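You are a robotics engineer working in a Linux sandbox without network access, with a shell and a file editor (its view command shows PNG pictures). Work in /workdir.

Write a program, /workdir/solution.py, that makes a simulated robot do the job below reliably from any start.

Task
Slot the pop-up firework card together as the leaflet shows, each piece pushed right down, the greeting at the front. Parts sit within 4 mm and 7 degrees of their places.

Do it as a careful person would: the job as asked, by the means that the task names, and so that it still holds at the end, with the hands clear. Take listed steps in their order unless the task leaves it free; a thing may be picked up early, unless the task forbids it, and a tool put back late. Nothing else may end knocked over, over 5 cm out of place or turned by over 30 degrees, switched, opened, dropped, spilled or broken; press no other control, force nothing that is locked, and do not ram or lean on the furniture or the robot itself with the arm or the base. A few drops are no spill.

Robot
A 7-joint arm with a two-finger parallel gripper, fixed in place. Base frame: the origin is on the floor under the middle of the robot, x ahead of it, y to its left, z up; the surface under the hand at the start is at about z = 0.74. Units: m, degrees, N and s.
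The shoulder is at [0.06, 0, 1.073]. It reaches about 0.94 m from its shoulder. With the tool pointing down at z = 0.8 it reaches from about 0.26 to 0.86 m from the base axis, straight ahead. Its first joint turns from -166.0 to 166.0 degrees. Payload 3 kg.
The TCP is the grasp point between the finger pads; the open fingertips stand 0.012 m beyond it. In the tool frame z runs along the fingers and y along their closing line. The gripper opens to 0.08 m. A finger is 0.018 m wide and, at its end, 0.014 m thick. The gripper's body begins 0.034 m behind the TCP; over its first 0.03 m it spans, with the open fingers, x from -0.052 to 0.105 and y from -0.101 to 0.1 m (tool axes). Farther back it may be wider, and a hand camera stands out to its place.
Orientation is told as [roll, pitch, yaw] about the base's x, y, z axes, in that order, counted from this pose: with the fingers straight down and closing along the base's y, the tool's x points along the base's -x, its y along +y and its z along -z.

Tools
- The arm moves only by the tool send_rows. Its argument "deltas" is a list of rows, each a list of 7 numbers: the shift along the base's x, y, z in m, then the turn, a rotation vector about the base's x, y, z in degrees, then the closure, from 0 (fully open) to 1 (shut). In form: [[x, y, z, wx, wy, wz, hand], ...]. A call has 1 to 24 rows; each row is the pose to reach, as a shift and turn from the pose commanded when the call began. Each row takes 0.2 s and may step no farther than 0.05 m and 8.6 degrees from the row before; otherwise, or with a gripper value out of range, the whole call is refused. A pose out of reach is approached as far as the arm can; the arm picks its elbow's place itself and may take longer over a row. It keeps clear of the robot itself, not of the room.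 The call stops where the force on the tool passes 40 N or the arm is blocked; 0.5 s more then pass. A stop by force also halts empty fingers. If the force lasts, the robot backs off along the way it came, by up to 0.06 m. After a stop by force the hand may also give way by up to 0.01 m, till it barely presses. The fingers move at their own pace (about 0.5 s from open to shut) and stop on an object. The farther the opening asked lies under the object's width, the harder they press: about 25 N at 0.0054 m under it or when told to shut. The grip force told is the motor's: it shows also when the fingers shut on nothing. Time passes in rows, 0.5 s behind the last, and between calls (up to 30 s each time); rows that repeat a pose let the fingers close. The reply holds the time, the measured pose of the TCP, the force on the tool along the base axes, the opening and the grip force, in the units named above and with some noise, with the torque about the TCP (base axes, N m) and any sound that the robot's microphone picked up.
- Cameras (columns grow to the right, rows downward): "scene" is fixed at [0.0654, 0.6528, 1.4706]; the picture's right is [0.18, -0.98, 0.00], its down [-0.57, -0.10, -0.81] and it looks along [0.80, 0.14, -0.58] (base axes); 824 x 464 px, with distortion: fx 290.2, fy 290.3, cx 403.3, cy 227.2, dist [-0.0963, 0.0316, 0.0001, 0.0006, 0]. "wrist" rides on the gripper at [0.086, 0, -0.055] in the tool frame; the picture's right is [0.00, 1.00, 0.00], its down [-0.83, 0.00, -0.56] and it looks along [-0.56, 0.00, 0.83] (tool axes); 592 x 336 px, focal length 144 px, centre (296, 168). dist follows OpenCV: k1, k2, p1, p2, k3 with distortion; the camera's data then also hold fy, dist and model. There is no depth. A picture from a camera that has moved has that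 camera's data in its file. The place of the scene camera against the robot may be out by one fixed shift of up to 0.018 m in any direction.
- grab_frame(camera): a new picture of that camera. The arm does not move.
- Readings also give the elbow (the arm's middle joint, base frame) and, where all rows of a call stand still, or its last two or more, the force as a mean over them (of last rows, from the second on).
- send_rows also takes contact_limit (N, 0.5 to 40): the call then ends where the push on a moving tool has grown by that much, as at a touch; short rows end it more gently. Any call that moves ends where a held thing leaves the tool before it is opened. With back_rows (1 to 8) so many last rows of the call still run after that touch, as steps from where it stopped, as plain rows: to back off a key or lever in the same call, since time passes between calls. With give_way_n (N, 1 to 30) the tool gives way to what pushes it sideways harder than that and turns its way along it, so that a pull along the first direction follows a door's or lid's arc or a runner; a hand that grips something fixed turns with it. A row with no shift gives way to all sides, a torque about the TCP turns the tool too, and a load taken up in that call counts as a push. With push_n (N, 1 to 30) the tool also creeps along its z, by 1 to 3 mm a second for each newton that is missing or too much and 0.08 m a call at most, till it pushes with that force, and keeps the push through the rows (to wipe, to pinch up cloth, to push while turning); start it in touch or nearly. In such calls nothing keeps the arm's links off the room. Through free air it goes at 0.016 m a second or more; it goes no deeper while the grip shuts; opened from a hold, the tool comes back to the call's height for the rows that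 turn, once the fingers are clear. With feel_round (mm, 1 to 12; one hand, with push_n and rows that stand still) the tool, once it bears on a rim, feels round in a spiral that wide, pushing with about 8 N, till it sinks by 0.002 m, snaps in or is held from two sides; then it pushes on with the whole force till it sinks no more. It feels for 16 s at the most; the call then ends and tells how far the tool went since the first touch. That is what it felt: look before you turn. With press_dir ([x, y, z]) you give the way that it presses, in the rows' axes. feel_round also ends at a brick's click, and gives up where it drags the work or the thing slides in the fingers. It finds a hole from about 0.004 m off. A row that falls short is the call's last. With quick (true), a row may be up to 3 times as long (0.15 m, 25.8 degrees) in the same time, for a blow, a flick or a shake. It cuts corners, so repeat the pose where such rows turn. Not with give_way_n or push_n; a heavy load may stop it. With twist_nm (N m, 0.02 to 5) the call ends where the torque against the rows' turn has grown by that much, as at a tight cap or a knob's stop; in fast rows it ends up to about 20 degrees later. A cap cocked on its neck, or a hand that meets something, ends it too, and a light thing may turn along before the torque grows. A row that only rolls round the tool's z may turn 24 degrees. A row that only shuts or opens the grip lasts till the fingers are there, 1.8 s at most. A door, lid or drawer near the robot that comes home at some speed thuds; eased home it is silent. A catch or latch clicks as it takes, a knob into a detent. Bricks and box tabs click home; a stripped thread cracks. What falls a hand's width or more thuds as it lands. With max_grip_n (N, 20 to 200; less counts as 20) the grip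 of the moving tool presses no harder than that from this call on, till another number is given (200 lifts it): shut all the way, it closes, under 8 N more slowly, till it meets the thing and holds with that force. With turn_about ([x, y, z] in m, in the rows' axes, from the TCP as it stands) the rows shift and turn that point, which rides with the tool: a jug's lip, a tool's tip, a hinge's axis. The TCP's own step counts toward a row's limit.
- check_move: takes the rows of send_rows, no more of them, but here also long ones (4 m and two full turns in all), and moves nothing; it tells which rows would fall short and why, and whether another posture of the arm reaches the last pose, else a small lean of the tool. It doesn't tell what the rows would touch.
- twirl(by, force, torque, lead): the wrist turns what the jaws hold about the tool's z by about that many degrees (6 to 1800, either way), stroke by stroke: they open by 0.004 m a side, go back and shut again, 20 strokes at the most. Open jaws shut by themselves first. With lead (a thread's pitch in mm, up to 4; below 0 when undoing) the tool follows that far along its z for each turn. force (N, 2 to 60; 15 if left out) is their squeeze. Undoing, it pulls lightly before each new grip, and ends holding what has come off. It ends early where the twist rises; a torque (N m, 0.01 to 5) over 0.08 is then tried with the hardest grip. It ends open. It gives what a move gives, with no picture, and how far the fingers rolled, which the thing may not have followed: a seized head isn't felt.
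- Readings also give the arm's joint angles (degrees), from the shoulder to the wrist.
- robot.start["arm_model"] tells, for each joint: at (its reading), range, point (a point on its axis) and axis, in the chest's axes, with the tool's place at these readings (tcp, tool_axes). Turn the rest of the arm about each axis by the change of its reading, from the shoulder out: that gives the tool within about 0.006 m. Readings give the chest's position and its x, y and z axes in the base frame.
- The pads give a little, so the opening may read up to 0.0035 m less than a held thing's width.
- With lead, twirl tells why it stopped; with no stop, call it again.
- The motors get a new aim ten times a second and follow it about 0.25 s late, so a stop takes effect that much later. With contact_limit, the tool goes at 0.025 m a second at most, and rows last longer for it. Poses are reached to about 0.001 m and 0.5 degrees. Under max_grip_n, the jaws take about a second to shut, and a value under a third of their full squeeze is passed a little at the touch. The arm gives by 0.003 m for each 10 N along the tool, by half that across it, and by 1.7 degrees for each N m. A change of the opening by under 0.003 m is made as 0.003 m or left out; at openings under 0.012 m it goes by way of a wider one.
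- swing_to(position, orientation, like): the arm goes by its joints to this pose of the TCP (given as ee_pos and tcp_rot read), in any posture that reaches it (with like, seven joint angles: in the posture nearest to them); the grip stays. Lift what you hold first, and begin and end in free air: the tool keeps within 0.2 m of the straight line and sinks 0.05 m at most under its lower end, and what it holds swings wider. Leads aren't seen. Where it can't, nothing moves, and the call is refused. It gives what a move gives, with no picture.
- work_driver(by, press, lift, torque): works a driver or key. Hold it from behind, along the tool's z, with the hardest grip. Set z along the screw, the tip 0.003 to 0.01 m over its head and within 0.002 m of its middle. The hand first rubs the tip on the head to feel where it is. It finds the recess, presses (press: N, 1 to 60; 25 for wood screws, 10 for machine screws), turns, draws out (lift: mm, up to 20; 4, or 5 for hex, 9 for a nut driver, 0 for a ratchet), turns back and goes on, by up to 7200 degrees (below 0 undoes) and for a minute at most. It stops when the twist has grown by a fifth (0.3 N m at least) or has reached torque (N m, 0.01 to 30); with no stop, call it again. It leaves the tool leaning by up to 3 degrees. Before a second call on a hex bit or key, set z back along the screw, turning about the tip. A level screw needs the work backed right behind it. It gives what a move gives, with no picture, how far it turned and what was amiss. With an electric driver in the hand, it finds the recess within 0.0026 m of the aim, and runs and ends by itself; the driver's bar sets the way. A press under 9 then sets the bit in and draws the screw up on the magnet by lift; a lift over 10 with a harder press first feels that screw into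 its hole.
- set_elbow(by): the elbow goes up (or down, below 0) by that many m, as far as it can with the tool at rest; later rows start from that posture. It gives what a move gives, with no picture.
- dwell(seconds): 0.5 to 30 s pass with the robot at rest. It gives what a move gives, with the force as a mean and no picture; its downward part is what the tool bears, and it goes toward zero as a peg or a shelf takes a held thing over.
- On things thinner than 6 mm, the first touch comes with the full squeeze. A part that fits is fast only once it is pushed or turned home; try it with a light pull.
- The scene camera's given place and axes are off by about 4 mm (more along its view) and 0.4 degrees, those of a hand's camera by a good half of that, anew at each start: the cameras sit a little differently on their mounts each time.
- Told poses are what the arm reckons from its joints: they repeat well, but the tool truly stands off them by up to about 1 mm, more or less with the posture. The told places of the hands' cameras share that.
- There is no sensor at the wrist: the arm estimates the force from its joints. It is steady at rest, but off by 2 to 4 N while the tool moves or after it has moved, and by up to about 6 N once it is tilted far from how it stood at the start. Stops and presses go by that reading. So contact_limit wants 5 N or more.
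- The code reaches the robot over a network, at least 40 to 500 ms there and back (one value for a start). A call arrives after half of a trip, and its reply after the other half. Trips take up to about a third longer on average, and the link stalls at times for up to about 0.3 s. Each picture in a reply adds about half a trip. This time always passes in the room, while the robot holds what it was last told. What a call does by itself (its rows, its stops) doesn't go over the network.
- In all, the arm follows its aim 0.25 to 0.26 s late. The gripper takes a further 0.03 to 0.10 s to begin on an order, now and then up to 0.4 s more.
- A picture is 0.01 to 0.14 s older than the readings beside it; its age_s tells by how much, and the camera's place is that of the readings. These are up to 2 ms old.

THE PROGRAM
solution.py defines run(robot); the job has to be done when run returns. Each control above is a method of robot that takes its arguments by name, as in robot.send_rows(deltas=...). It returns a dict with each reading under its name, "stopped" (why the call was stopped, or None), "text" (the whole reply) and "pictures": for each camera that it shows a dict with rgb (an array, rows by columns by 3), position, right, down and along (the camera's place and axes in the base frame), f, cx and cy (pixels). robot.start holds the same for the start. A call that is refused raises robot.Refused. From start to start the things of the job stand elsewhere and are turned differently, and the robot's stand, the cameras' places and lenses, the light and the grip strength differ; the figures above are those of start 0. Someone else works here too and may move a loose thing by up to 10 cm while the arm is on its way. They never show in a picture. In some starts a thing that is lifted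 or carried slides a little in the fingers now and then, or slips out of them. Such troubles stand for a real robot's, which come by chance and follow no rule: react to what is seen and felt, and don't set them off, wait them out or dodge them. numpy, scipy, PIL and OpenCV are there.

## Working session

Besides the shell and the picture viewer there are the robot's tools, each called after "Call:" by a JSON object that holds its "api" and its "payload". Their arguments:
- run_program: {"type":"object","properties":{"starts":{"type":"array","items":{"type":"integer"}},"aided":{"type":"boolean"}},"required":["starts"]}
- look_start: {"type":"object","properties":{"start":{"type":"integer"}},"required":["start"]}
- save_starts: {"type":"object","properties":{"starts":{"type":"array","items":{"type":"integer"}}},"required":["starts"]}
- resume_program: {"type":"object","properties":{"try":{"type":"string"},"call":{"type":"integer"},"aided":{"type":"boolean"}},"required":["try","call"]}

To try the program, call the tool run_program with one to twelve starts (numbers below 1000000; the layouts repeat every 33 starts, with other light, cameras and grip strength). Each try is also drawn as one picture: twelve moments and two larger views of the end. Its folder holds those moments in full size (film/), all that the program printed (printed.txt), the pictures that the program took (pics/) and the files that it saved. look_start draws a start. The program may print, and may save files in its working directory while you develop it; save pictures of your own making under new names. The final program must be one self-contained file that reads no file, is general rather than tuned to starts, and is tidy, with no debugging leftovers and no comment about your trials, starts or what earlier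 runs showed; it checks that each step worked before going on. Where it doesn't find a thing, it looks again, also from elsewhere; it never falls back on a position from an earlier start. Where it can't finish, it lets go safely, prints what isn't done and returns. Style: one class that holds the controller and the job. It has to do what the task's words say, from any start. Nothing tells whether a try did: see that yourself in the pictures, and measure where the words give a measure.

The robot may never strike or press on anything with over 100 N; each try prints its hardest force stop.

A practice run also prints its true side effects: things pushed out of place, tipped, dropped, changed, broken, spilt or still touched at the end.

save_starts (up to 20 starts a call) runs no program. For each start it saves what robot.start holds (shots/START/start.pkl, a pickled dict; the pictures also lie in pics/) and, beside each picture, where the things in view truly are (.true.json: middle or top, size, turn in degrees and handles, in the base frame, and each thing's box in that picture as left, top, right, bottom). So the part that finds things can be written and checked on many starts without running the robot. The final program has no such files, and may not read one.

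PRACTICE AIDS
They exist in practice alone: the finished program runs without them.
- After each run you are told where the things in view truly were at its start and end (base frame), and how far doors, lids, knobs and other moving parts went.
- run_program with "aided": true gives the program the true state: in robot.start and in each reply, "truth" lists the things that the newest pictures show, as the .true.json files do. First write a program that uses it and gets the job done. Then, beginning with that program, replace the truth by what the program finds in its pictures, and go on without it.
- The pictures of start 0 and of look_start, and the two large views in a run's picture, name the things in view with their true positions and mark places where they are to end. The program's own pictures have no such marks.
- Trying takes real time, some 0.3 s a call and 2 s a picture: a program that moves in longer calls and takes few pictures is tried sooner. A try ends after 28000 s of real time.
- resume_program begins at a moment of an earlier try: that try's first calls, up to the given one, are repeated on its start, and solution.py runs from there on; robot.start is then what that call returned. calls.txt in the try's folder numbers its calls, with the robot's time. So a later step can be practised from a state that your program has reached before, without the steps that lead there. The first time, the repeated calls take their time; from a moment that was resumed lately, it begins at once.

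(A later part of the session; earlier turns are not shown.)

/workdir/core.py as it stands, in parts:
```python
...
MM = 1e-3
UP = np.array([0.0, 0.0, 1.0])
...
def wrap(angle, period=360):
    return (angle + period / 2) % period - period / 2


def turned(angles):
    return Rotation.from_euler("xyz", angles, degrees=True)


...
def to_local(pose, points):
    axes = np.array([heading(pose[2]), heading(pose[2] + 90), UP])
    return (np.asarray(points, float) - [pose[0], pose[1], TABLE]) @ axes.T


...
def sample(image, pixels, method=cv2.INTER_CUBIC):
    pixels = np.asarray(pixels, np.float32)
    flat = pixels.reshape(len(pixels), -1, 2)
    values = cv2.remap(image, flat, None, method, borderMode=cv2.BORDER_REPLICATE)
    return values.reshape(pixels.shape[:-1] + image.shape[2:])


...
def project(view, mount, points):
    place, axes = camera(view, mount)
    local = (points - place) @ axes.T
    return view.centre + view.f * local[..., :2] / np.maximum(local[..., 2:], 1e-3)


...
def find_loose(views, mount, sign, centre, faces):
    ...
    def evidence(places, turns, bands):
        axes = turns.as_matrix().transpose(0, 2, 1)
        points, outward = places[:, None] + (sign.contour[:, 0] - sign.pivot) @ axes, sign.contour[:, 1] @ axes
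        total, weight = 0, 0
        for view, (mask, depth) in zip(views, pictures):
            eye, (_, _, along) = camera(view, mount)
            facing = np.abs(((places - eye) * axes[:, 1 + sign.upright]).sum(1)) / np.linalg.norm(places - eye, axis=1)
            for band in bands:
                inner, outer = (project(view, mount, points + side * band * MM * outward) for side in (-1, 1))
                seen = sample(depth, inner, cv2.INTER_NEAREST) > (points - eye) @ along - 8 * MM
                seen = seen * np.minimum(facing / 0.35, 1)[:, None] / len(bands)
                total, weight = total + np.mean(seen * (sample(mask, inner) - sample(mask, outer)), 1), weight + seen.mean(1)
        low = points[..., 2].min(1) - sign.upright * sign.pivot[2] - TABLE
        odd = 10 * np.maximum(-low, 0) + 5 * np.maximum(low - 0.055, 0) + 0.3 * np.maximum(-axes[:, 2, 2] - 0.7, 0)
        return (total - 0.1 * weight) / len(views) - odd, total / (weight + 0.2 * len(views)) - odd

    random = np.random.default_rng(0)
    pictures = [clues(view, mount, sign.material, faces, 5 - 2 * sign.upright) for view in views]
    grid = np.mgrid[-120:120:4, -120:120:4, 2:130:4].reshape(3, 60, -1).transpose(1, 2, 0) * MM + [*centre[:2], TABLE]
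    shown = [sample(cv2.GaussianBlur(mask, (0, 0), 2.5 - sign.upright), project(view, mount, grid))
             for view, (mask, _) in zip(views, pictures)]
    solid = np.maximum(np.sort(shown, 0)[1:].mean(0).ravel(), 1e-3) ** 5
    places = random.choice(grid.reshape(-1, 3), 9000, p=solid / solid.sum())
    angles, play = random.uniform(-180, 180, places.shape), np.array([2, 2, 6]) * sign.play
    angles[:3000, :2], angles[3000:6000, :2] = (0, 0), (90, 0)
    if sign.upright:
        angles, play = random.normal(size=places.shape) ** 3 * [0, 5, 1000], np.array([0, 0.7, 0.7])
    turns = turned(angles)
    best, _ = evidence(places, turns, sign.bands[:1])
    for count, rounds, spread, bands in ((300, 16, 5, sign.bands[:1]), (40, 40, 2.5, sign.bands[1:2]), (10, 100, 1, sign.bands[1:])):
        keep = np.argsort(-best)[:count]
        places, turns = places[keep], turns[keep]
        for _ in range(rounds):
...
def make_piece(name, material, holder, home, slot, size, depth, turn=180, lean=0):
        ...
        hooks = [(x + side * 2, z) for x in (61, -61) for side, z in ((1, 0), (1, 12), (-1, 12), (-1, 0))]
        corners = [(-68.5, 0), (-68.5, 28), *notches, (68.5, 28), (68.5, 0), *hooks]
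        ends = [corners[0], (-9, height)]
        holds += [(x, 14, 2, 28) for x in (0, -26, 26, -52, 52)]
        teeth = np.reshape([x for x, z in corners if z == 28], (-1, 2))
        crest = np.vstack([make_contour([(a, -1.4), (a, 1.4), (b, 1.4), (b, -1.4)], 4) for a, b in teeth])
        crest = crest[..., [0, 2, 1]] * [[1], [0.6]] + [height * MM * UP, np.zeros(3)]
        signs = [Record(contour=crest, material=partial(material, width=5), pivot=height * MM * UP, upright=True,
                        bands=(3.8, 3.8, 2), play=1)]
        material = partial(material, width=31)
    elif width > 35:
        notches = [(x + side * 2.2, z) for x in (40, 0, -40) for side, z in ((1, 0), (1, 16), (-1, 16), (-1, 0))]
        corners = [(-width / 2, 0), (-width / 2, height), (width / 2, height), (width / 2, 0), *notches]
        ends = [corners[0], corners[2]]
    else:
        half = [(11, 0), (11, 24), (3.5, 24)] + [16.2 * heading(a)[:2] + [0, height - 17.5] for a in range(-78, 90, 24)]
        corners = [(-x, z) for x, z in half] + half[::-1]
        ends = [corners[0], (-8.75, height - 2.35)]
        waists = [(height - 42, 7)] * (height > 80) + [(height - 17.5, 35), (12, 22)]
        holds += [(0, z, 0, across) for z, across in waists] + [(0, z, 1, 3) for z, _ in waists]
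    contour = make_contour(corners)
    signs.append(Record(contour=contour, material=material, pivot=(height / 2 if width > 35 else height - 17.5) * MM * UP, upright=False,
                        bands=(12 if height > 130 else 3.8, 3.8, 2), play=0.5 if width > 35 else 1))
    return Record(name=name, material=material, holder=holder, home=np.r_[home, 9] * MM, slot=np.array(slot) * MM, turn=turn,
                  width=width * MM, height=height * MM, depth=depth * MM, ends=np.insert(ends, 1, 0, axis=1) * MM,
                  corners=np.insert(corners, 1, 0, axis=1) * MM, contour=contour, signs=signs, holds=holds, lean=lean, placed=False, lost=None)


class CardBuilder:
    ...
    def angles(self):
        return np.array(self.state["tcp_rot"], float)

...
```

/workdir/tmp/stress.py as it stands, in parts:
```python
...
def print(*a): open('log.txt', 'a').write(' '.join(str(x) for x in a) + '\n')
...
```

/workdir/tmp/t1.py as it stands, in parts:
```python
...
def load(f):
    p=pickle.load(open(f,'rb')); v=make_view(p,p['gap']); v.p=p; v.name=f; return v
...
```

```bash
cd /workdir/runs; python3 - <<'E'
import pickle,numpy as np
np.set_printoptions(suppress=True,precision=3,linewidth=200)
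t=pickle.load(open('/workdir/runs/058_start43/trace.pk','rb'))
i=[k for k,r in enumerate(t) if r[0]=='grip' and r[6]>760][0]
for r in t[i-1:i+16]: print(r[0],np.array(r[1]),r[2],r[3],r[4],r[5],r[6])
t=pickle.load(open('/workdir/runs/058_start44/trace.pk','rb'))
for r in t[-20:-13]: print(r[0],np.array(r[1]),r[2],r[3],r[4],r[5],r[6])
E
sed -n 470,556p 058_start43/calls.txt | awk '{print $4}' | uniq -c | tr '\n' ' '; python3 - <<'E'
import pickle,glob
s=pickle.load(open(glob.glob('/workdir/shots/*/start.pkl')[0],'rb'))
print(s.keys()); print(s['arm_model']); print(s['text'][:1500])
E
```

```text
seek tall pink cut-out [-0.031  0.025  0.     0.     0.    50.021] [0.5159, 0.5953, 0.9255] [0.1, 0.2, -136.5] [1.8, -0.7, -0.2] 0.0797 824.5
grip [0. 0. 0. 0. 0. 0.] [0.5159, 0.5954, 0.9255] [0.0, 0.2, -136.7] [1.7, -0.8, -0.5] 0.0468 832.5
grip [0.    0.    0.019 0.    0.    0.   ] [0.5156, 0.5955, 0.945] [0.0, 0.1, -136.7] [1.2, 1.5, -0.4] 0.0468 833.6
grip [ 0.011  0.051  0.    -0.064  0.077 -7.454] [0.5271, 0.646, 0.9452] [-0.2, 0.3, -144.2] [2.0, -1.1, 0.7] 0.0468 835.7
grip [-0.001  0.001 -0.163 -0.338  0.126  0.046] [0.5262, 0.648, 0.7814] [-0.1, -0.1, -144.2] [0.1, 0.3, -1.1] 0.0468 838.4
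grip [ 0.    -0.001 -0.023 -0.023 -0.14   0.046] [0.5257, 0.6471, 0.7583] [-0.1, -0.1, -144.2] [1.5, 1.5, -0.4] 0.0468 840.3
grip [ 0.001 -0.    -0.008 -0.023 -0.14   0.046] [0.5266, 0.6461, 0.7526] [0.0, -0.2, -144.3] [-0.2, -3.0, 0.8] 0.0468 843.0
grip [0. 0. 0. 0. 0. 0.] [0.5267, 0.6462, 0.7526] [0.0, -0.1, -144.3] [0.0, -2.0, 0.2] 0.0338 845.6
grip [0.   0.   0.03 0.   0.   0.  ] [0.5265, 0.6463, 0.7826] [0.2, 0.2, -144.3] [-0.6, -0.5, -2.3] 0.0338 847.9
grip [0.    0.    0.217 0.    0.    0.   ] [0.517, 0.6362, 0.7608] [0.9, -3.2, -144.4] [-1.1, -1.8, 3.2] 0.0338 851.0
grip [0.    0.    0.239 0.    0.    0.   ] [0.5165, 0.634, 0.9987] [0.8, -3.2, -144.3] [-0.3, 0.4, -1.6] 0.0338 853.7
grip [-0.207  0.119  0.001  0.     0.     0.   ] [0.3678, 0.7192, 0.9992] [0.9, -3.2, -144.3] [-0.5, 1.0, -1.9] 0.0338 855.9
grip [ -0.148  -0.094   0.001   0.732  -3.531 -79.4  ] [0.2195, 0.6241, 0.9993] [0.0, 0.0, 136.3] [1.3, -1.8, -0.7] 0.0338 859.2
grip [ 0.     0.001 -0.119  0.     0.     0.001] [0.2195, 0.6252, 0.8802] [-0.1, 0.0, 136.3] [0.8, 0.2, -1.4] 0.0338 860.9
grip [ 0.    -0.    -0.024 -0.072  0.069  0.001] [0.2196, 0.6251, 0.8577] [0.0, 0.0, 136.4] [0.5, -0.9, -2.2] 0.0338 862.9
grip [-0.    -0.    -0.005  0.     0.    -0.099] [0.2198, 0.6242, 0.8524] [0.0, 0.0, 136.4] [1.4, -1.0, -1.8] 0.0338 864.7
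grip [-0.    -0.    -0.001  0.     0.     0.   ] [0.2198, 0.6242, 0.8526] [0.0, 0.0, 136.4] [1.4, -0.9, -1.8] 0.0338 865.8
seek tall pink cut-out [ 0.009  0.049  0.    -0.082  0.121 49.81 ] [0.261, 0.5097, 0.9246] [-0.2, 0.2, -166.2] [1.2, -1.5, -0.8] 0.0799 722.3
seek tall pink cut-out [-0.032  0.04   0.    -0.29   0.031 50.109] [0.2296, 0.5504, 0.9256] [0.2, -0.3, -116.0] [0.6, -2.9, -0.6] 0.0799 724.8
grip [0. 0. 0. 0. 0. 0.] [0.2289, 0.5503, 0.9257] [0.2, -0.2, -116.2] [1.3, -1.8, -0.3] 0.0799 732.0
grip [0.    0.    0.019 0.    0.    0.   ] [0.2288, 0.5498, 0.9451] [0.2, -0.2, -116.2] [0.1, -0.6, -1.8] 0.0799 732.8
grip [ -0.029  -0.058  -0.     50.935   9.891 -99.039] [0.2009, 0.4927, 0.9448] [-45.0, 0.2, 138.5] [-0.1, -1.5, -1.3] 0.0799 738.0
grip [-0.001 -0.001 -0.135  0.132  0.15   0.16 ] [0.1993, 0.4923, 0.847] [-45.0, -0.1, 138.7] [0.1, -0.6, -0.6] 0.0799 739.5
grip [0. 0. 0. 0. 0. 0.] [0.1995, 0.4923, 0.847] [-45.0, -0.1, 138.8] [0.1, -0.8, -0.5] 0.0799 740.9
     40 check_move      26 send_rows       1 grab_frame       1 send_rows       1 grab_frame       1 send_rows       1 grab_frame       1 send_rows       1 grab_frame       1 send_rows       1 grab_frame       1 send_rows       1 grab_frame       1 check_move       9 send_rows dict_keys(['stopped', 'text', 'clock', 'ee_pos', 'tcp_rot', 'wrist_force', 'moment', 'finger_gap', 'finger_force', 'joint angles', 'elbow', 'chest position', 'chest axes', 'pictures', 'arm_model'])
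{'at': [75.63, -16.25, 0.84, 132.85, 0.28, 63.5, 76.37], 'range': [[-164.0, 164.0], [-99.0, 99.0], [-164.0, 164.0], [6.0, 174.0], [-164.0, 164.0], [-33.0, 179.0], [-209.0, 119.0]], 'point': [[0.06, 0.0, 0.0], [0.06, 0.0, 0.0], [0.038, -0.0857, 0.3034], [0.0565, -0.0087, 0.3265], [0.1461, 0.3609, 0.2283], [0.1461, 0.3609, 0.2283], [0.1669, 0.4463, 0.1212]], 'axis': [[0.0, 0.0, 1.0], [-0.9687, 0.2482, 0.0], [-0.0695, -0.2711, 0.96], [-0.9721, 0.2345, -0.0041], [0.2115, 0.8688, -0.4477], [-0.9716, 0.2366, 0.0003], [-0.0007, -0.0016, -1.0]], 'slides': [False, False, False, False, False, False, False], 'tcp': [0.1668, 0.4461, 0.0212], 'tool_axes': [[-1.0, 0.001, 0.0007], [0.001, 1.0, -0.0016], [-0.0007, -0.0016, -1.0]]}
clock: 0.0
ee_pos: [0.1669, 0.4462, 1.0941]
tcp_rot: [-0.1, 0.0, -0.1]
wrist_force: [0.0, 0.0, 0.0]
moment: [0.0, 0.0, 0.0]
finger_gap: 0.08
finger_force: 0.0
joint angles: [75.6, -16.3, 0.8, 132.8, 0.3, 63.5, 76.4]
elbow: [0.057, -0.009, 1.3991]
chest position: [-0.0, -0.0, 1.0732]
chest axes: [[1.0, 0.0, 0.0], [0.0, 1.0, 0.0], [0.0, 0.0, 1.0]]
```

```bash
cd /workdir; cat tmp/v1.py; ls runs/058_start44/film | head -20; cat runs/058_start44/printed.txt | head -60 | cut -c1-250
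```

```text
from ld import *
ims=[]
for run,s,ns in eval(sys.argv[1]):
    for n in ns:
        p,v=lds(run,s,n); ims.append(p['rgb'][:300,96:496].copy())
tile(ims,4)
00_0s.png
01_42s.png
02_69s.png
03_103s.png
04_132s.png
05_195s.png
06_243s.png
07_339s.png
08_419s.png
09_576s.png
10_674s.png
11_758s.png
```

View /workdir/runs/058_start44/film.png

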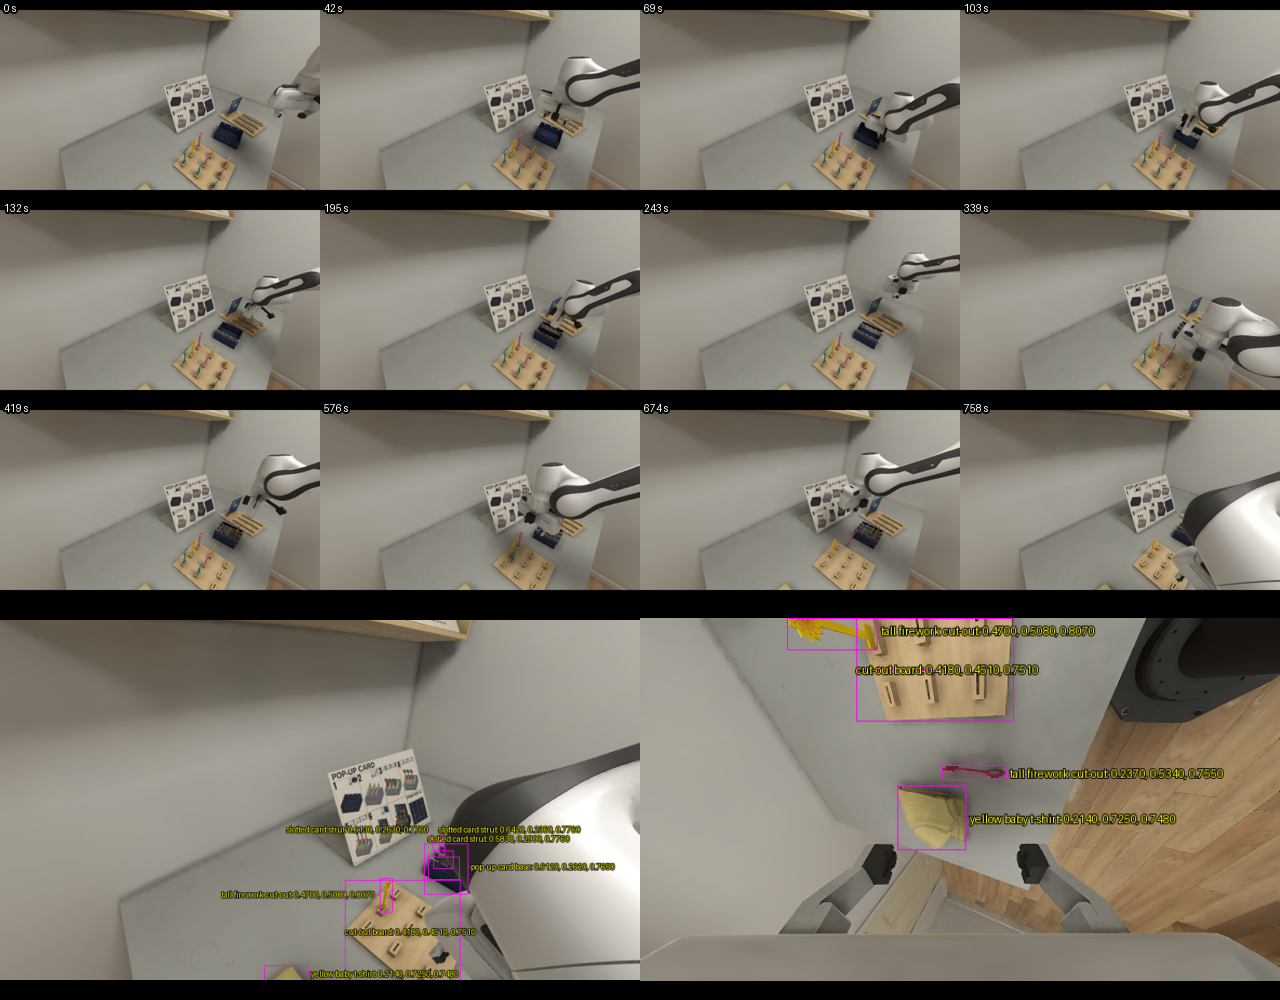

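```bash
cd /workdir/tmp; cat ds.py; cat ev.py; cat ld.py; cat sh.py; nproc
```

```text
"""Builds the list of seek situations with their truth."""
from ld import *
import glob, os, re
def kind(piece): return piece.name.split()[0]+' fire' if 'cut' in piece.name else piece.name.split()[-1][:5]
def setup(case):
    b=builder(); ps=[pickle.load(open(f,'rb')) for f in case['files']]
    views=[make_view(p,p['gap']) for p in ps]; b.mount=ps[-1]['mount']
    for t,p in zip((b.base,b.board,b.rack),ps[-1]['poses']): t.pose=np.array(p)
    for p,h,st in zip(b.pieces,case['homes'],case['status']):
        p.home=np.array(h); p.placed=st=='slot'; p.lost=case['centre'] if st=='lost' else None
    return b,b.pieces[case['index']],views,ps
if __name__=='__main__':
    cases=[]
    for d in sorted(glob.glob('/workdir/runs/0*')):
        fs=sorted(glob.glob(d+'/v*.pkl'))
        sts=sorted(glob.glob(d+'/state*.pk')) or sorted(glob.glob('/workdir/runs/*_'+d.split('_')[-1]+'/state*.pk'))
        if not sts or not os.path.exists(d+'/log.txt') or 'seek' not in open(d+'/log.txt').read(): continue
        homes=pickle.load(open(sts[0],'rb'))['homes']
        ps=[pickle.load(open(f,'rb')) for f in fs]; i=0; seen=[]
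        while i+3<len(ps):
            g=ps[i:i+4]
            if not all(p['tag']==g[0]['tag'] and p['tag'].startswith('seek') and p['truth'] for p in g): i+=1; continue
            files=fs[i:i+4]; i+=4
            b=builder()
            if len(homes)!=13: break
            for t,p in zip((b.base,b.board,b.rack),g[-1]['poses']): t.pose=np.array(p)
            piece=[p for p in b.pieces if p.name==g[0]['tag'][5:]][0]
            centre=np.mean([np.array(p['position'])+0.156*heading(p['rot'][2]) for p in g[1:3]],0)
            truth={(t['name'],tuple(t['centre'])):t for p in g for t in p['truth']}; truth=list(truth.values())
            status=[]; used=set()
            for p,h in zip(b.pieces,homes):
                st='lost'
                if p is not piece:
                    for name,at in (('slot',to_world(b.base.pose,p.slot+p.height/2*UP)),('home',to_world(p.holder.pose,np.array(h)+p.height/2*UP))):
                        m=[k for k,t in enumerate(truth) if kind(p) in t['name'] and np.linalg.norm(t['centre']-at)<0.009]
                        if m and st=='lost': st=name; used|=set(m)
                    if st=='lost' and b.pieces.index(p)>b.pieces.index(piece): st='home'
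                status.append(st)
            cand=[t for k,t in enumerate(truth) if kind(piece) in t['name'] and k not in used]
            if not cand: continue
            cand=[t for t in cand if t['tilt']>3 or not any(np.linalg.norm(t['centre']-to_world(p.holder.pose,np.array(h)+p.height/2*UP))<0.02 for p,h in zip(b.pieces[:3],homes) if p is not piece and b.pieces.index(p)>b.pieces.index(piece))] or cand
            t=min(cand,key=lambda t:np.linalg.norm(t['centre'][:2]-centre[:2])); far=np.linalg.norm(t['centre'][:2]-centre[:2])
            key=(piece.name,np.array(t['centre']),far>0.13)
            if any(k[0]==key[0] and np.linalg.norm(k[1]-key[1])<0.008 and k[2]==key[2] for k in seen): continue
            seen.append(key)
            cases.append(dict(files=files,homes=homes,status=status,index=b.pieces.index(piece),centre=centre,truth=t,far=far,name=d[-11:].lstrip('/')+' '+files[0][-8:-4]+' '+piece.name.replace(' cut-out',''),rel=to_local(b.base.pose,t['centre'])))
    pickle.dump(cases,open('cases.pk','wb'))
    import collections; print(len(cases),collections.Counter((c['name'].split()[-1][:5] if c['index'] in (0,1,2,12) else 'cut',c['far']>0.13) for c in cases))
from ds import *
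import time
from multiprocessing import Pool
cv2.setNumThreads(1)
def one(c):
    b,piece,views,ps=setup(c); t0=time.process_time()
    if hasattr(b,'spot'): score,foot,turn=b.spot(piece,views,c['centre'])
    else:
        score,foot,turn=max([(s*(1.3 if sign.upright else 1),f,t) for sign in piece.signs for s,f,t in [find_loose(views,b.mount,sign,c['centre'],b.twins(piece,sign))]],key=lambda f:f[0])
    m=foot+turn.apply(piece.height/2*UP); tilt=np.degrees(np.arccos(np.clip(turn.apply(UP)[2],-1,1)))
    return score,np.linalg.norm(m-c['truth']['centre'])*1e3,tilt,time.process_time()-t0,to_local(b.base.pose,m)
if __name__=='__main__':
    cases=pickle.load(open('cases.pk','rb')); sel=eval('lambda c:'+(sys.argv[1] if len(sys.argv)>1 else 'True')); cases=[c for c in cases if sel(c)]
    res=Pool(2).map(one,cases,1); thr=float(os.environ.get('T',0.3))
    good=[]
    for c,(s,e,t,dt,m) in zip(cases,res):
        dtl=min(abs(t-c['truth']['tilt']),abs(180-t-c['truth']['tilt']) if c['index']==12 else 999)
        ok=e<5 and dtl<12
        if ok: good.append((s,e,dtl))
        if c['far']>0.13 and s<thr: continue
        if not ok or s<thr or os.environ.get('ALL'): print('%-38s %s tilt %3d far %3d | score %.2f err %5.1f tilt %3d'%(c['name'],(c['rel']*1e3).round().astype(int),c['truth']['tilt'],c['far']*1e3,s,e,t), (m*1e3).round().astype(int) if e>10 else '')
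    g=np.array(good); print('good',len(g),'of',sum(c['far']<=0.13 for c in cases),'near; score pct',np.percentile(g[:,0],[0,10,50]).round(2),'err',g[:,1:].mean(0).round(2),'time %.1f'%np.mean([r[3] for r in res]))
import sys, pickle, numpy as np, cv2
sys.path.insert(0,'/workdir')
import core
from core import *
np.set_printoptions(suppress=True, linewidth=200, precision=3)
def ld(run, n):
    import glob
    d = glob.glob('/workdir/runs/%03d_*' % run)[0]
    p = pickle.load(open('%s/v%03d.pkl' % (d, n), 'rb'))
    return p, make_view(p, p['gap'])
class R: 
    start = {'chest position':[0,0,1.073]}
def builder():
    return CardBuilder(R)
def tile(ims, cols, name='/workdir/tmp/m.png'):
    h=max(i.shape[0] for i in ims); w=max(i.shape[1] for i in ims)
    ims=[np.pad(i,((0,h-i.shape[0]),(0,w-i.shape[1]),(0,0))) for i in ims]
    while len(ims)%cols: ims.append(ims[0]*0)
    cv2.imwrite(name, np.vstack([np.hstack(ims[i:i+cols]) for i in range(0,len(ims),cols)])[...,::-1])
def big(p, s=3, box=None):
    im=cv2.resize(p['rgb'],None,fx=s,fy=s,interpolation=cv2.INTER_CUBIC); return im
def dots(im, px, s, col=(255,0,0), r=1):
    for u,v in np.asarray(px).reshape(-1,2):
        if abs(u)<5000 and abs(v)<5000: cv2.circle(im,(int(round((u+.5)*s-.5)),int(round((v+.5)*s-.5))),r,col,-1)
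def lds(run, s, n):
    p = pickle.load(open('/workdir/runs/%03d_start%d/v%03d.pkl' % (run, s, n), 'rb'))
    return p, make_view(p, p['gap'])
def nviews(run, s):
    import glob
    return len(glob.glob('/workdir/runs/%03d_start%d/v*.pkl' % (run, s)))
from ds import *
cases=pickle.load(open('cases.pk','rb')); ims=[]
for key in sys.argv[1:]:
    c=[c for c in cases if key in c['name']][0]
    b,piece,views,ps=setup(c); score,foot,turn=b.spot(piece,views,c['centre']); print(c['name'],round(score,2),c['truth'])
    for p,v in list(zip(ps,views))[:4]:
        im=big(p,4); dots(im,project(v,b.mount,foot+turn.apply(piece.contour[:,0])),4,(0,255,0),1)
        u,w=(project(v,b.mount,np.array(c['truth']['centre']))*4).astype(int); u=np.clip(u,200,im.shape[1]-200); w=np.clip(w,150,im.shape[0]-150)
        ims.append(im[w-150:w+150,u-200:u+200])
tile(ims,4)
2
```

```bash
cd /workdir/tmp; cp ../core.py core_v25.py; python3 - <<'E'
s=open('ds.py').read()
s=s.replace("g=ps[i:i+4]\n","n=6 if abs(abs(wrap(ps[i+1]['rot'][2]-ps[i]['rot'][2]))-50)<12 else 4; g=ps[i:i+n]\n").replace("files=fs[i:i+4]; i+=4","files=fs[i:i+n]; i+=n")
open('ds.py','w').write(s)
s=open('ev.py').read()
s=s.replace("to_local(b.base.pose,m)\n","np.r_[to_local(b.base.pose,m),np.degrees(np.arcsin(abs(turn.apply([1,0,0])[2])))/1e3]\n").replace("if e>10 else '')","if e>10 else 'roll %d'%(m[3]*1e3))")
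open('ev.py','w').write(s)
E
time python3 ds.py; time ALL=1 python3 ev.py "3<=c['index']<12 and c['far']<0.13 and 0.011<c['rel'][2]<0.03 and 70<c['truth']['tilt']<100"
```

```text
212 Counter({('cut', np.False_): 110, ('strut', np.False_): 60, ('backd', np.False_): 33, ('backd', np.True_): 6, ('strut', np.True_): 2, ('cut', np.True_): 1})
027_start9 v106 medium teal            [-456  -33   17] tilt  83 far   8 | score 0.30 err   9.5 tilt 112 roll 3
027_start9 v118 medium teal            [-319  -50   24] tilt  85 far  72 | score 0.36 err   2.4 tilt  90 roll 6
027_start9 v134 medium teal            [-455  -41   17] tilt  86 far   0 | score 0.31 err   2.4 tilt 108 roll 2
027_start9 v139 medium pink            [-268   -9   22] tilt  75 far  35 | score 0.60 err   1.5 tilt  77 roll 3
028_start18 v061 tall yellow           [-278   25   24] tilt  86 far  71 | score 0.36 err   3.1 tilt  90 roll 6
028_start18 v069 tall yellow           [-484  -93   15] tilt  86 far  44 | score 0.42 err   1.1 tilt  86 roll 86
028_start6 v063 tall yellow            [-115   73   15] tilt  86 far  13 | score 0.41 err   0.6 tilt  86 roll 84
028_start6 v067 tall yellow            [-480  -30   15] tilt  86 far  11 | score 0.43 err   0.5 tilt  85 roll 85
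040_start28 v100 medium teal           [-164  -53   20] tilt  87 far  44 | score 0.63 err   1.2 tilt  86 roll 31
040_start28 v104 medium teal           [-420  -84   15] tilt  85 far  40 | score 0.40 err   1.6 tilt  87 roll 9
040_start28 v108 medium teal           [-443  -60   15] tilt  85 far   5 | score 0.32 err   1.8 tilt  81 roll 3
056_start33 v043 short yellow          [-264   49   19] tilt  86 far  80 | score 0.48 err   2.4 tilt  88 roll 22
056_start36 v050 short yellow          [-105  -65   16] tilt  83 far  92 | score 0.39 err   0.5 tilt  83 roll 80
056_start37 v161 tall yellow           [-388  -93   15] tilt  86 far  42 | score 0.45 err   1.3 tilt  86 roll 86
058_start41 v066 medium teal           [-467  -93   15] tilt  85 far  30 | score 0.33 err   1.1 tilt  96 roll 14
058_start41 v150 medium teal           [-362 -165   15] tilt  85 far  80 | score 0.35 err   1.7 tilt  89 roll 7
058_start41 v162 medium teal           [-375 -149   15] tilt  85 far  13 | score 0.33 err   2.7 tilt  83 roll 12
058_start41 v181 tall pink             [-466  -81   15] tilt  86 far  53 | score 0.41 err   2.0 tilt  83 roll 8
058_start41 v187 tall pink             [-466  -64   15] tilt  86 far  13 | score 0.41 err   1.3 tilt  83 roll 9
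058_start41 v193 tall pink             [-466  -44   15] tilt  86 far  15 | score 0.41 err   0.8 tilt  84 roll 7
058_start41 v211 tall pink             [-373 -116   15] tilt  84 far  47 | score 0.55 err   0.7 tilt  83 roll 13
058_start42 v120 tall pink             [-320   99   19] tilt  88 far  33 | score 0.57 err   1.3 tilt  88 roll 16
058_start42 v126 tall pink             [-367  -21   20] tilt  81 far  41 | score 0.44 err   1.7 tilt  81 roll 2
058_start42 v132 tall pink             [-447    8   15] tilt  86 far   6 | score 0.42 err   2.0 tilt  85 roll 8
058_start44 v075 tall pink             [-461  -52   15] tilt  86 far  43 | score 0.40 err   0.7 tilt  85 roll 7
good 23 of 25 near; score pct [0.32 0.33 0.41] err [1.48 2.11] time 2.3
real	0m20.480s
user	0m16.979s
sys	0m1.981s

real	0m32.037s
user	0m59.342s
sys	0m2.644s
```

```bash
cd /workdir; python3 - <<'E'
s=open('core.py').read()
old=s[s.index("            facing = np.abs(((places - eye) * axes[:, 1 + sign.upright])"):s.index("                total, weight = total + np.mean(seen")]
new='''            normal, ray = axes[:, None, 1 + sign.upright], unit(places - eye)[:, None]
            facing = (ray * normal).sum(2, keepdims=True)
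            rim = unit(outward * facing - normal * (outward * ray).sum(2, keepdims=True)) * np.sign(facing)
            for band in bands:
                inner, outer = (project(view, mount, points + band * MM * way) for way in (-outward, outward if sign.upright else rim))
                seen = sample(depth, inner, cv2.INTER_NEAREST) > (points - eye) @ along - 8 * MM
                seen = seen * np.clip(np.abs(facing[..., 0]) / 0.35, sign.edge_on, 1) / len(bands)
'''
s=s.replace(old,new)
s=s.replace("def turned(angles):","def unit(vectors):\n    return vectors / np.maximum(np.linalg.norm(vectors, axis=-1, keepdims=True), 1e-9)\n\n\ndef turned(angles):")
s=s.replace("bands=(3.8, 3.8, 2), play=1)","bands=(3.8, 3.8, 2), play=1, edge_on=0)").replace("play=0.5 if width > 35 else 1))","play=0.5 if width > 35 else 1, edge_on=float(width <= 35)))")
s=s.replace("angles[:3000, :2], angles[3000:6000, :2] = (0, 0), (90, 0)","angles[:2500, :2], angles[2500:5000, :2], angles[5000:6500, :2] = (0, 0), (90, 0), (0, 86)")
open('core.py','w').write(s)
E
cd tmp;  time ALL=1 python3 ev.py "3<=c['index']<12 and c['far']<0.13 and 0.011<c['rel'][2]<0.03 and 70<c['truth']['tilt']<100";  time python3 ev.py "3<=c['index']<12"
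```

```text
027_start9 v106 medium teal            [-456  -33   17] tilt  83 far   8 | score 0.38 err   1.8 tilt  82 roll 81
027_start9 v118 medium teal            [-319  -50   24] tilt  85 far  72 | score 0.51 err   4.6 tilt  95 roll 84
027_start9 v134 medium teal            [-455  -41   17] tilt  86 far   0 | score 0.32 err   2.6 tilt 108 roll 0
027_start9 v139 medium pink            [-268   -9   22] tilt  75 far  35 | score 0.63 err   1.1 tilt  77 roll 1
028_start18 v061 tall yellow           [-278   25   24] tilt  86 far  71 | score 0.40 err   0.6 tilt  86 roll 78
028_start18 v069 tall yellow           [-484  -93   15] tilt  86 far  44 | score 0.47 err   1.1 tilt  86 roll 86
028_start6 v063 tall yellow            [-115   73   15] tilt  86 far  13 | score 0.51 err   0.4 tilt  86 roll 86
028_start6 v067 tall yellow            [-480  -30   15] tilt  86 far  11 | score 0.43 err   0.7 tilt  85 roll 84
040_start28 v100 medium teal           [-164  -53   20] tilt  87 far  44 | score 0.67 err   1.3 tilt  87 roll 37
040_start28 v104 medium teal           [-420  -84   15] tilt  85 far  40 | score 0.53 err   1.6 tilt  86 roll 85
040_start28 v108 medium teal           [-443  -60   15] tilt  85 far   5 | score 0.48 err   2.1 tilt  84 roll 83
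056_start33 v043 short yellow          [-264   49   19] tilt  86 far  80 | score 0.50 err   2.4 tilt  87 roll 24
056_start36 v050 short yellow          [-105  -65   16] tilt  83 far  92 | score 0.48 err   0.8 tilt  82 roll 81
056_start37 v161 tall yellow           [-388  -93   15] tilt  86 far  42 | score 0.49 err   1.3 tilt  86 roll 86
058_start41 v066 medium teal           [-467  -93   15] tilt  85 far  30 | score 0.52 err   1.9 tilt  84 roll 84
058_start41 v150 medium teal           [-362 -165   15] tilt  85 far  80 | score 0.47 err   2.2 tilt  85 roll 84
058_start41 v162 medium teal           [-375 -149   15] tilt  85 far  13 | score 0.50 err   2.4 tilt  84 roll 84
058_start41 v181 tall pink             [-466  -81   15] tilt  86 far  53 | score 0.55 err   1.7 tilt  86 roll 86
058_start41 v187 tall pink             [-466  -64   15] tilt  86 far  13 | score 0.55 err   1.4 tilt  85 roll 85
058_start41 v193 tall pink             [-466  -44   15] tilt  86 far  15 | score 0.54 err   1.2 tilt  86 roll 85
058_start41 v211 tall pink             [-373 -116   15] tilt  84 far  47 | score 0.59 err   0.5 tilt  84 roll 17
058_start42 v120 tall pink             [-320   99   19] tilt  88 far  33 | score 0.63 err   1.3 tilt  88 roll 22
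058_start42 v126 tall pink             [-367  -21   20] tilt  81 far  41 | score 0.57 err   2.2 tilt  80 roll 79
058_start42 v132 tall pink             [-447    8   15] tilt  86 far   6 | score 0.55 err   1.6 tilt  86 roll 86
058_start44 v075 tall pink             [-461  -52   15] tilt  86 far  43 | score 0.53 err   0.9 tilt  86 roll 86
good 24 of 25 near; score pct [0.38 0.44 0.51] err [1.55 1.02] time 3.2
027_start9 v134 medium teal            [-455  -41   17] tilt  86 far   0 | score 0.32 err   2.6 tilt 108 roll 0
027_start9 v151 medium pink            [-436  -35    3] tilt  92 far  38 | score 0.66 err  98.6 tilt  89 [-341  -61   12    3]
056_start35 v035 short pink            [-40 -57  51] tilt  90 far  18 | score 0.39 err   5.9 tilt  99 roll 2
056_start35 v163 tall yellow           [-217  113  132] tilt   0 far  63 | score 0.26 err  83.9 tilt   6 [-236   53   78    7]
good 106 of 110 near; score pct [0.36 0.42 0.54] err [1.53 0.8 ] time 3.1
real	0m44.433s
user	1m21.869s
sys	0m3.276s

real	3m2.166s
user	5m47.347s
sys	0m12.052s
```

```bash
cd /workdir/tmp;  time python3 ev.py "not 3<=c['index']<12"
```

```text
040_start26 v110 backdrop              [ 1 37 95] tilt   2 far  30 | score 0.21 err 176.5 tilt  95 [ 52 201  58  50]
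040_start27 v027 right strut           [159 -50  18] tilt 123 far   9 | score 0.51 err  48.0 tilt   0 [206 -56  23   0]
042_start19 v000 left strut            [136  -5   1] tilt  90 far   0 | score 0.43 err  52.9 tilt 105 [188 -10   9   0]
042_start19 v036 left strut            [234  15  21] tilt  34 far   8 | score 0.26 err   8.8 tilt  84 roll 0
042_start19 v044 left strut            [225  15  23] tilt   0 far   8 | score 0.34 err  18.5 tilt 100 [242  16  15   1]
042_start19 v048 middle strut          [244  16  10] tilt  90 far  59 | score 0.34 err  24.6 tilt   0 [223  15  22   1]
052_start24 v008 backdrop              [280 107  32] tilt  63 far 107 | score 0.37 err  12.0 tilt  73 [282 100  23   1]
056_start36 v021 middle strut          [ 87 -11   1] tilt  90 far  86 | score 0.26 err 201.8 tilt  38 [ 40 152 110  38]
056_start36 v025 middle strut          [ 87 -12   1] tilt  90 far 177 | score 0.32 err 190.9 tilt  16 [110 177  15   1]
056_start37 v046 right strut           [ -2 -58  52] tilt  90 far   1 | score 0.27 err  14.2 tilt  81 [ 12 -58  53   0]
056_start37 v050 right strut           [248  -9  11] tilt   0 far 100 | score 0.16 err 152.6 tilt  90 [ 245 -112  123   85]
056_start39 v027 right strut           [241 -24  11] tilt   0 far  70 | score 0.47 err  44.8 tilt 118 [245 -68  19   0]
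056_start39 v031 right strut           [244 -67  18] tilt 126 far   1 | score 0.45 err   1.9 tilt 112 roll 0
056_start39 v040 right strut           [  0 -58  52] tilt  90 far   0 | score 0.30 err   9.6 tilt  84 roll 1
056_start40 v031 middle strut          [ 111 -109    1] tilt  90 far  14 | score 0.27 err   3.5 tilt  87 roll 0
058_start42 v033 right strut           [253  42  11] tilt   0 far  31 | score 0.56 err  53.8 tilt   0 [268  -8  23   0]
good 79 of 93 near; score pct [0.27 0.36 0.45] err [1.71 1.57] time 10.1
real	8m47.879s
user	16m38.458s
sys	0m35.424s
```

```bash
cd /workdir/tmp; cat > po.py <<'E'
from ld import *
import glob
S=np.array([0.06,0,1.073])
def posture(tcp,angles):
    along=turned(angles).apply(-UP); flange=tcp-0.207*along-S; fore=unit(flange*[1,1,0])
    for _ in range(12):
        wrist=flange-0.088*unit(fore-(fore@along)*along); span=np.linalg.norm(wrist)
        el=np.arcsin(wrist[2]/span)-np.arccos(min((span**2+0.0476)/(0.7856*span),1))-0.2116
        out=unit(wrist*[1,1,0]); fore=np.cos(el)*out+np.sin(el)*UP
    under=np.sin(el)*out-np.cos(el)*UP
    return span,along@under,along@np.cross(UP,out)
for f in sorted(glob.glob('/workdir/runs/0*/trace.pk')):
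    t=pickle.load(open(f,'rb')); ep=[]
    for r in t+[('',0,0,[0,0,0])]:
        if abs(r[3][0])>24 or abs(r[3][1])>24: ep.append((*posture(np.array(r[2]),r[3]),*r[3][:2]))
        elif ep:
            e=np.array(ep); i=np.argmin(e[:,1]); ep=[]
            if e[i,1]<0.6: print(f[14:25],e[:,0].max().round(3),e[i,1:].round(2))
    sp=[posture(np.array(r[2]),r[3])[0] for r in t if np.hypot(r[2][0]-.06,r[2][1])>0.72]
    if sp and max(sp)>0.704: print(f[14:25],'span',max(sp).round(4))
E
python3 po.py
```

```text
013_start1/ span 0.707
015_start0/ span 0.7088
015_start1/ span 0.7083
015_start2/ span 0.7056
016_start1/ span 0.7079
016_start3/ span 0.7071
016_start4/ span 0.708
017_start10 span 0.7194
017_start12 span 0.7096
017_start13 span 0.719
017_start14 span 0.7098
017_start7/ span 0.7086
017_start9/ span 0.7096
020_start1/ span 0.7195
025_start9/ 0.495 [-0.84 -0.31 -0.4  69.9 ]
026_start9/ 0.495 [-0.83 -0.32  0.9  70.2 ]
026_start9/ 0.495 [-0.83 -0.29  1.1  70.1 ]
026_start9/ 0.474 [-0.77 -0.3  -0.1  70.2 ]
027_start9/ 0.637 [ 0.59 -0.76  0.9  72.5 ]
028_start13 span 0.7074
028_start18 0.719 [ 0.6  -0.65  0.   66.3 ]
028_start18 0.721 [ 0.55 -0.67 -0.1  69.4 ]
028_start18 span 0.7075
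028_start5/ span 0.7061
028_start6/ span 0.7109
029_start17 0.426 [  0.17   0.46  25.1  -25.1 ]
029_start17 0.421 [  0.13   0.42  24.9  -25.1 ]
029_start17 0.428 [  0.06  -0.31 -24.8  -25.1 ]
030_start17 0.434 [  0.27   0.45  24.8  -19.9 ]
030_start17 0.428 [  0.23   0.43  25.2  -20.2 ]
030_start17 0.428 [  0.23   0.43  25.   -20.  ]
030_start17 0.429 [  0.12  -0.31 -24.9  -20.  ]
030_start17 0.426 [  0.26   0.46  25.1  -20.1 ]
030_start17 0.45 [  0.13  -0.28 -24.7  -19.9 ]
030_start17 0.449 [  0.32   0.48  25.1  -20.3 ]
030_start17 0.429 [  0.24   0.43  25.1  -20.1 ]
030_start17 0.431 [  0.15  -0.33 -24.4  -20.  ]
030_start17 0.432 [  0.14  -0.34 -24.7  -20.2 ]
030_start17 0.43 [  0.11  -0.31 -25.2  -20.2 ]
030_start17 0.451 [  0.13  -0.29 -25.1  -19.9 ]
030_start17 0.449 [  0.32   0.47  25.   -20.1 ]
030_start17 0.436 [  0.24   0.43  25.   -20.  ]
030_start17 0.437 [  0.15  -0.35 -25.2  -20.2 ]
030_start17 0.45 [  0.34   0.48  25.2  -19.6 ]
030_start17 0.452 [  0.12  -0.28 -25.   -20.1 ]
030_start17 0.437 [  0.16  -0.35 -25.2  -19.9 ]
030_start17 0.436 [  0.23   0.43  25.1  -20.1 ]
030_start17 0.437 [  0.25   0.44  25.2  -19.8 ]
030_start17 0.438 [  0.15  -0.34 -24.9  -20.2 ]
030_start17 0.429 [  0.12  -0.32 -25.5  -19.9 ]
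033_start17 0.419 [ -0.22  -0.27 -27.9  -38.1 ]
033_start17 0.426 [  0.23   0.5   27.8  -22.5 ]
033_start17 0.391 [ -0.09   0.54  28.2  -38.  ]
033_start17 0.421 [  0.2    0.48  27.9  -21.9 ]
034_start19 0.46 [ -0.18  -0.24 -28.   -38.  ]
034_start19 0.468 [  0.31   0.53  27.8  -22.4 ]
034_start19 0.459 [  0.11  -0.36 -27.9  -22.3 ]
034_start19 0.446 [ -0.19  -0.28 -27.7  -38.3 ]
034_start19 0.467 [  0.31   0.53  27.8  -22.2 ]
034_start19 0.455 [ -0.18  -0.29 -27.9  -38.2 ]
034_start19 span 0.7074
034_start21 0.39 [  0.14   0.46  27.7  -22.4 ]
034_start21 0.39 [  0.11   0.42  27.8  -22.2 ]
034_start22 span 0.7067
040_start26 span 0.7066
040_start28 0.491 [-0.11 -0.02  0.4  40.  ]
040_start28 0.72 [ 0.53 -0.72  0.7  72.9 ]
040_start28 0.72 [ 0.54 -0.69  0.6  72.1 ]
040_start28 0.72 [ 0.54 -0.69 -0.1  71.7 ]
040_start28 span 0.7193
040_start29 span 0.7062
045_start19 span 0.7065
045_start23 span 0.7075
045_start27 span 0.7077
045_start28 span 0.7074
045_start29 span 0.7069
045_start30 span 0.7072
046_start24 0.642 [  0.13   0.02 -35.1    0.  ]
046_start24 0.637 [  0.15   0.07 -35.2    0.  ]
046_start24 0.63 [  0.21  -0.05 -24.5    0.2 ]
046_start24 0.645 [  0.11   0.02 -30.3    0.1 ]
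046_start24 0.572 [  0.09  -0.04 -24.8    0.2 ]
046_start24 0.659 [  0.13   0.03 -30.5    0.1 ]
046_start24 0.671 [  0.14   0.02 -30.3    0.2 ]
046_start24 0.659 [  0.17   0.05 -30.2   -0.1 ]
046_start24 0.678 [  0.16   0.02 -30.2    0.  ]
046_start24 0.686 [  0.16   0.01 -30.5    0.  ]
047_start24 0.608 [ 0.01  0.1  40.    0.  ]
048_start24 0.619 [ 0.    0.09 40.2  -0.6 ]
049_start24 0.664 [ 0.07  0.01 24.8  -0.1 ]
049_start24 0.661 [ 0.07  0.05 24.8   0.  ]
050_start24 0.61 [ -0.04   0.09 -42.     0.  ]
051_start24 0.579 [ -0.2    0.04 -47.    -0.2 ]
051_start24 0.664 [  0.03   0.07 -47.6    0.  ]
051_start24 0.703 [  0.22   0.03 -42.     0.1 ]
052_start24 0.678 [  0.1    0.06 -45.     0.  ]
053_start24 0.697 [  0.13  -0.05 -37.4    0.1 ]
054_start20 span 0.7062
054_start26 span 0.7071
056_start33 span 0.7057
056_start35 0.437 [ -0.5    0.18 -55.     0.2 ]
056_start35 span 0.7045
056_start36 span 0.7075
056_start37 0.673 [ 0.58 -0.76  0.1  69.9 ]
056_start37 0.614 [  0.09   0.29 -37.9    0.  ]
056_start37 span 0.7079
056_start39 span 0.7094
056_start40 0.537 [  0.2   -0.33 -25.1   -0.1 ]
056_start40 0.512 [ -0.33   0.22 -50.1    0.1 ]
056_start40 span 0.7183
058_start41 0.537 [ -0.1   -0.46 -45.     0.2 ]
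058_start41 0.72 [ 0.56 -0.53  0.1  70.1 ]
058_start41 0.72 [ 0.56 -0.52 -0.1  70.1 ]
058_start41 0.442 [ -0.39  -0.02 -45.2    0.2 ]
058_start41 0.445 [-0.1   0.06 42.5   0.1 ]
058_start41 0.536 [ -0.07  -0.5  -44.8    0.  ]
058_start41 0.548 [ -0.03  -0.47 -42.6   -0.4 ]
058_start41 0.72 [ 0.57 -0.52  0.6  69.5 ]
058_start41 0.538 [ -0.07  -0.49 -44.8    0.1 ]
058_start41 0.552 [ -0.02  -0.48 -42.9    0.  ]
058_start42 0.483 [ -0.28  -0.29 -45.2    0.2 ]
058_start42 span 0.7056
058_start43 span 0.7193
058_start44 0.411 [ -0.26  -0.3  -45.    -0.2 ]
058_start46 0.72 [ 0.56 -0.68 -0.5  69.8 ]
058_start46 0.663 [  0.17   0.15 -40.3    0.1 ]
```

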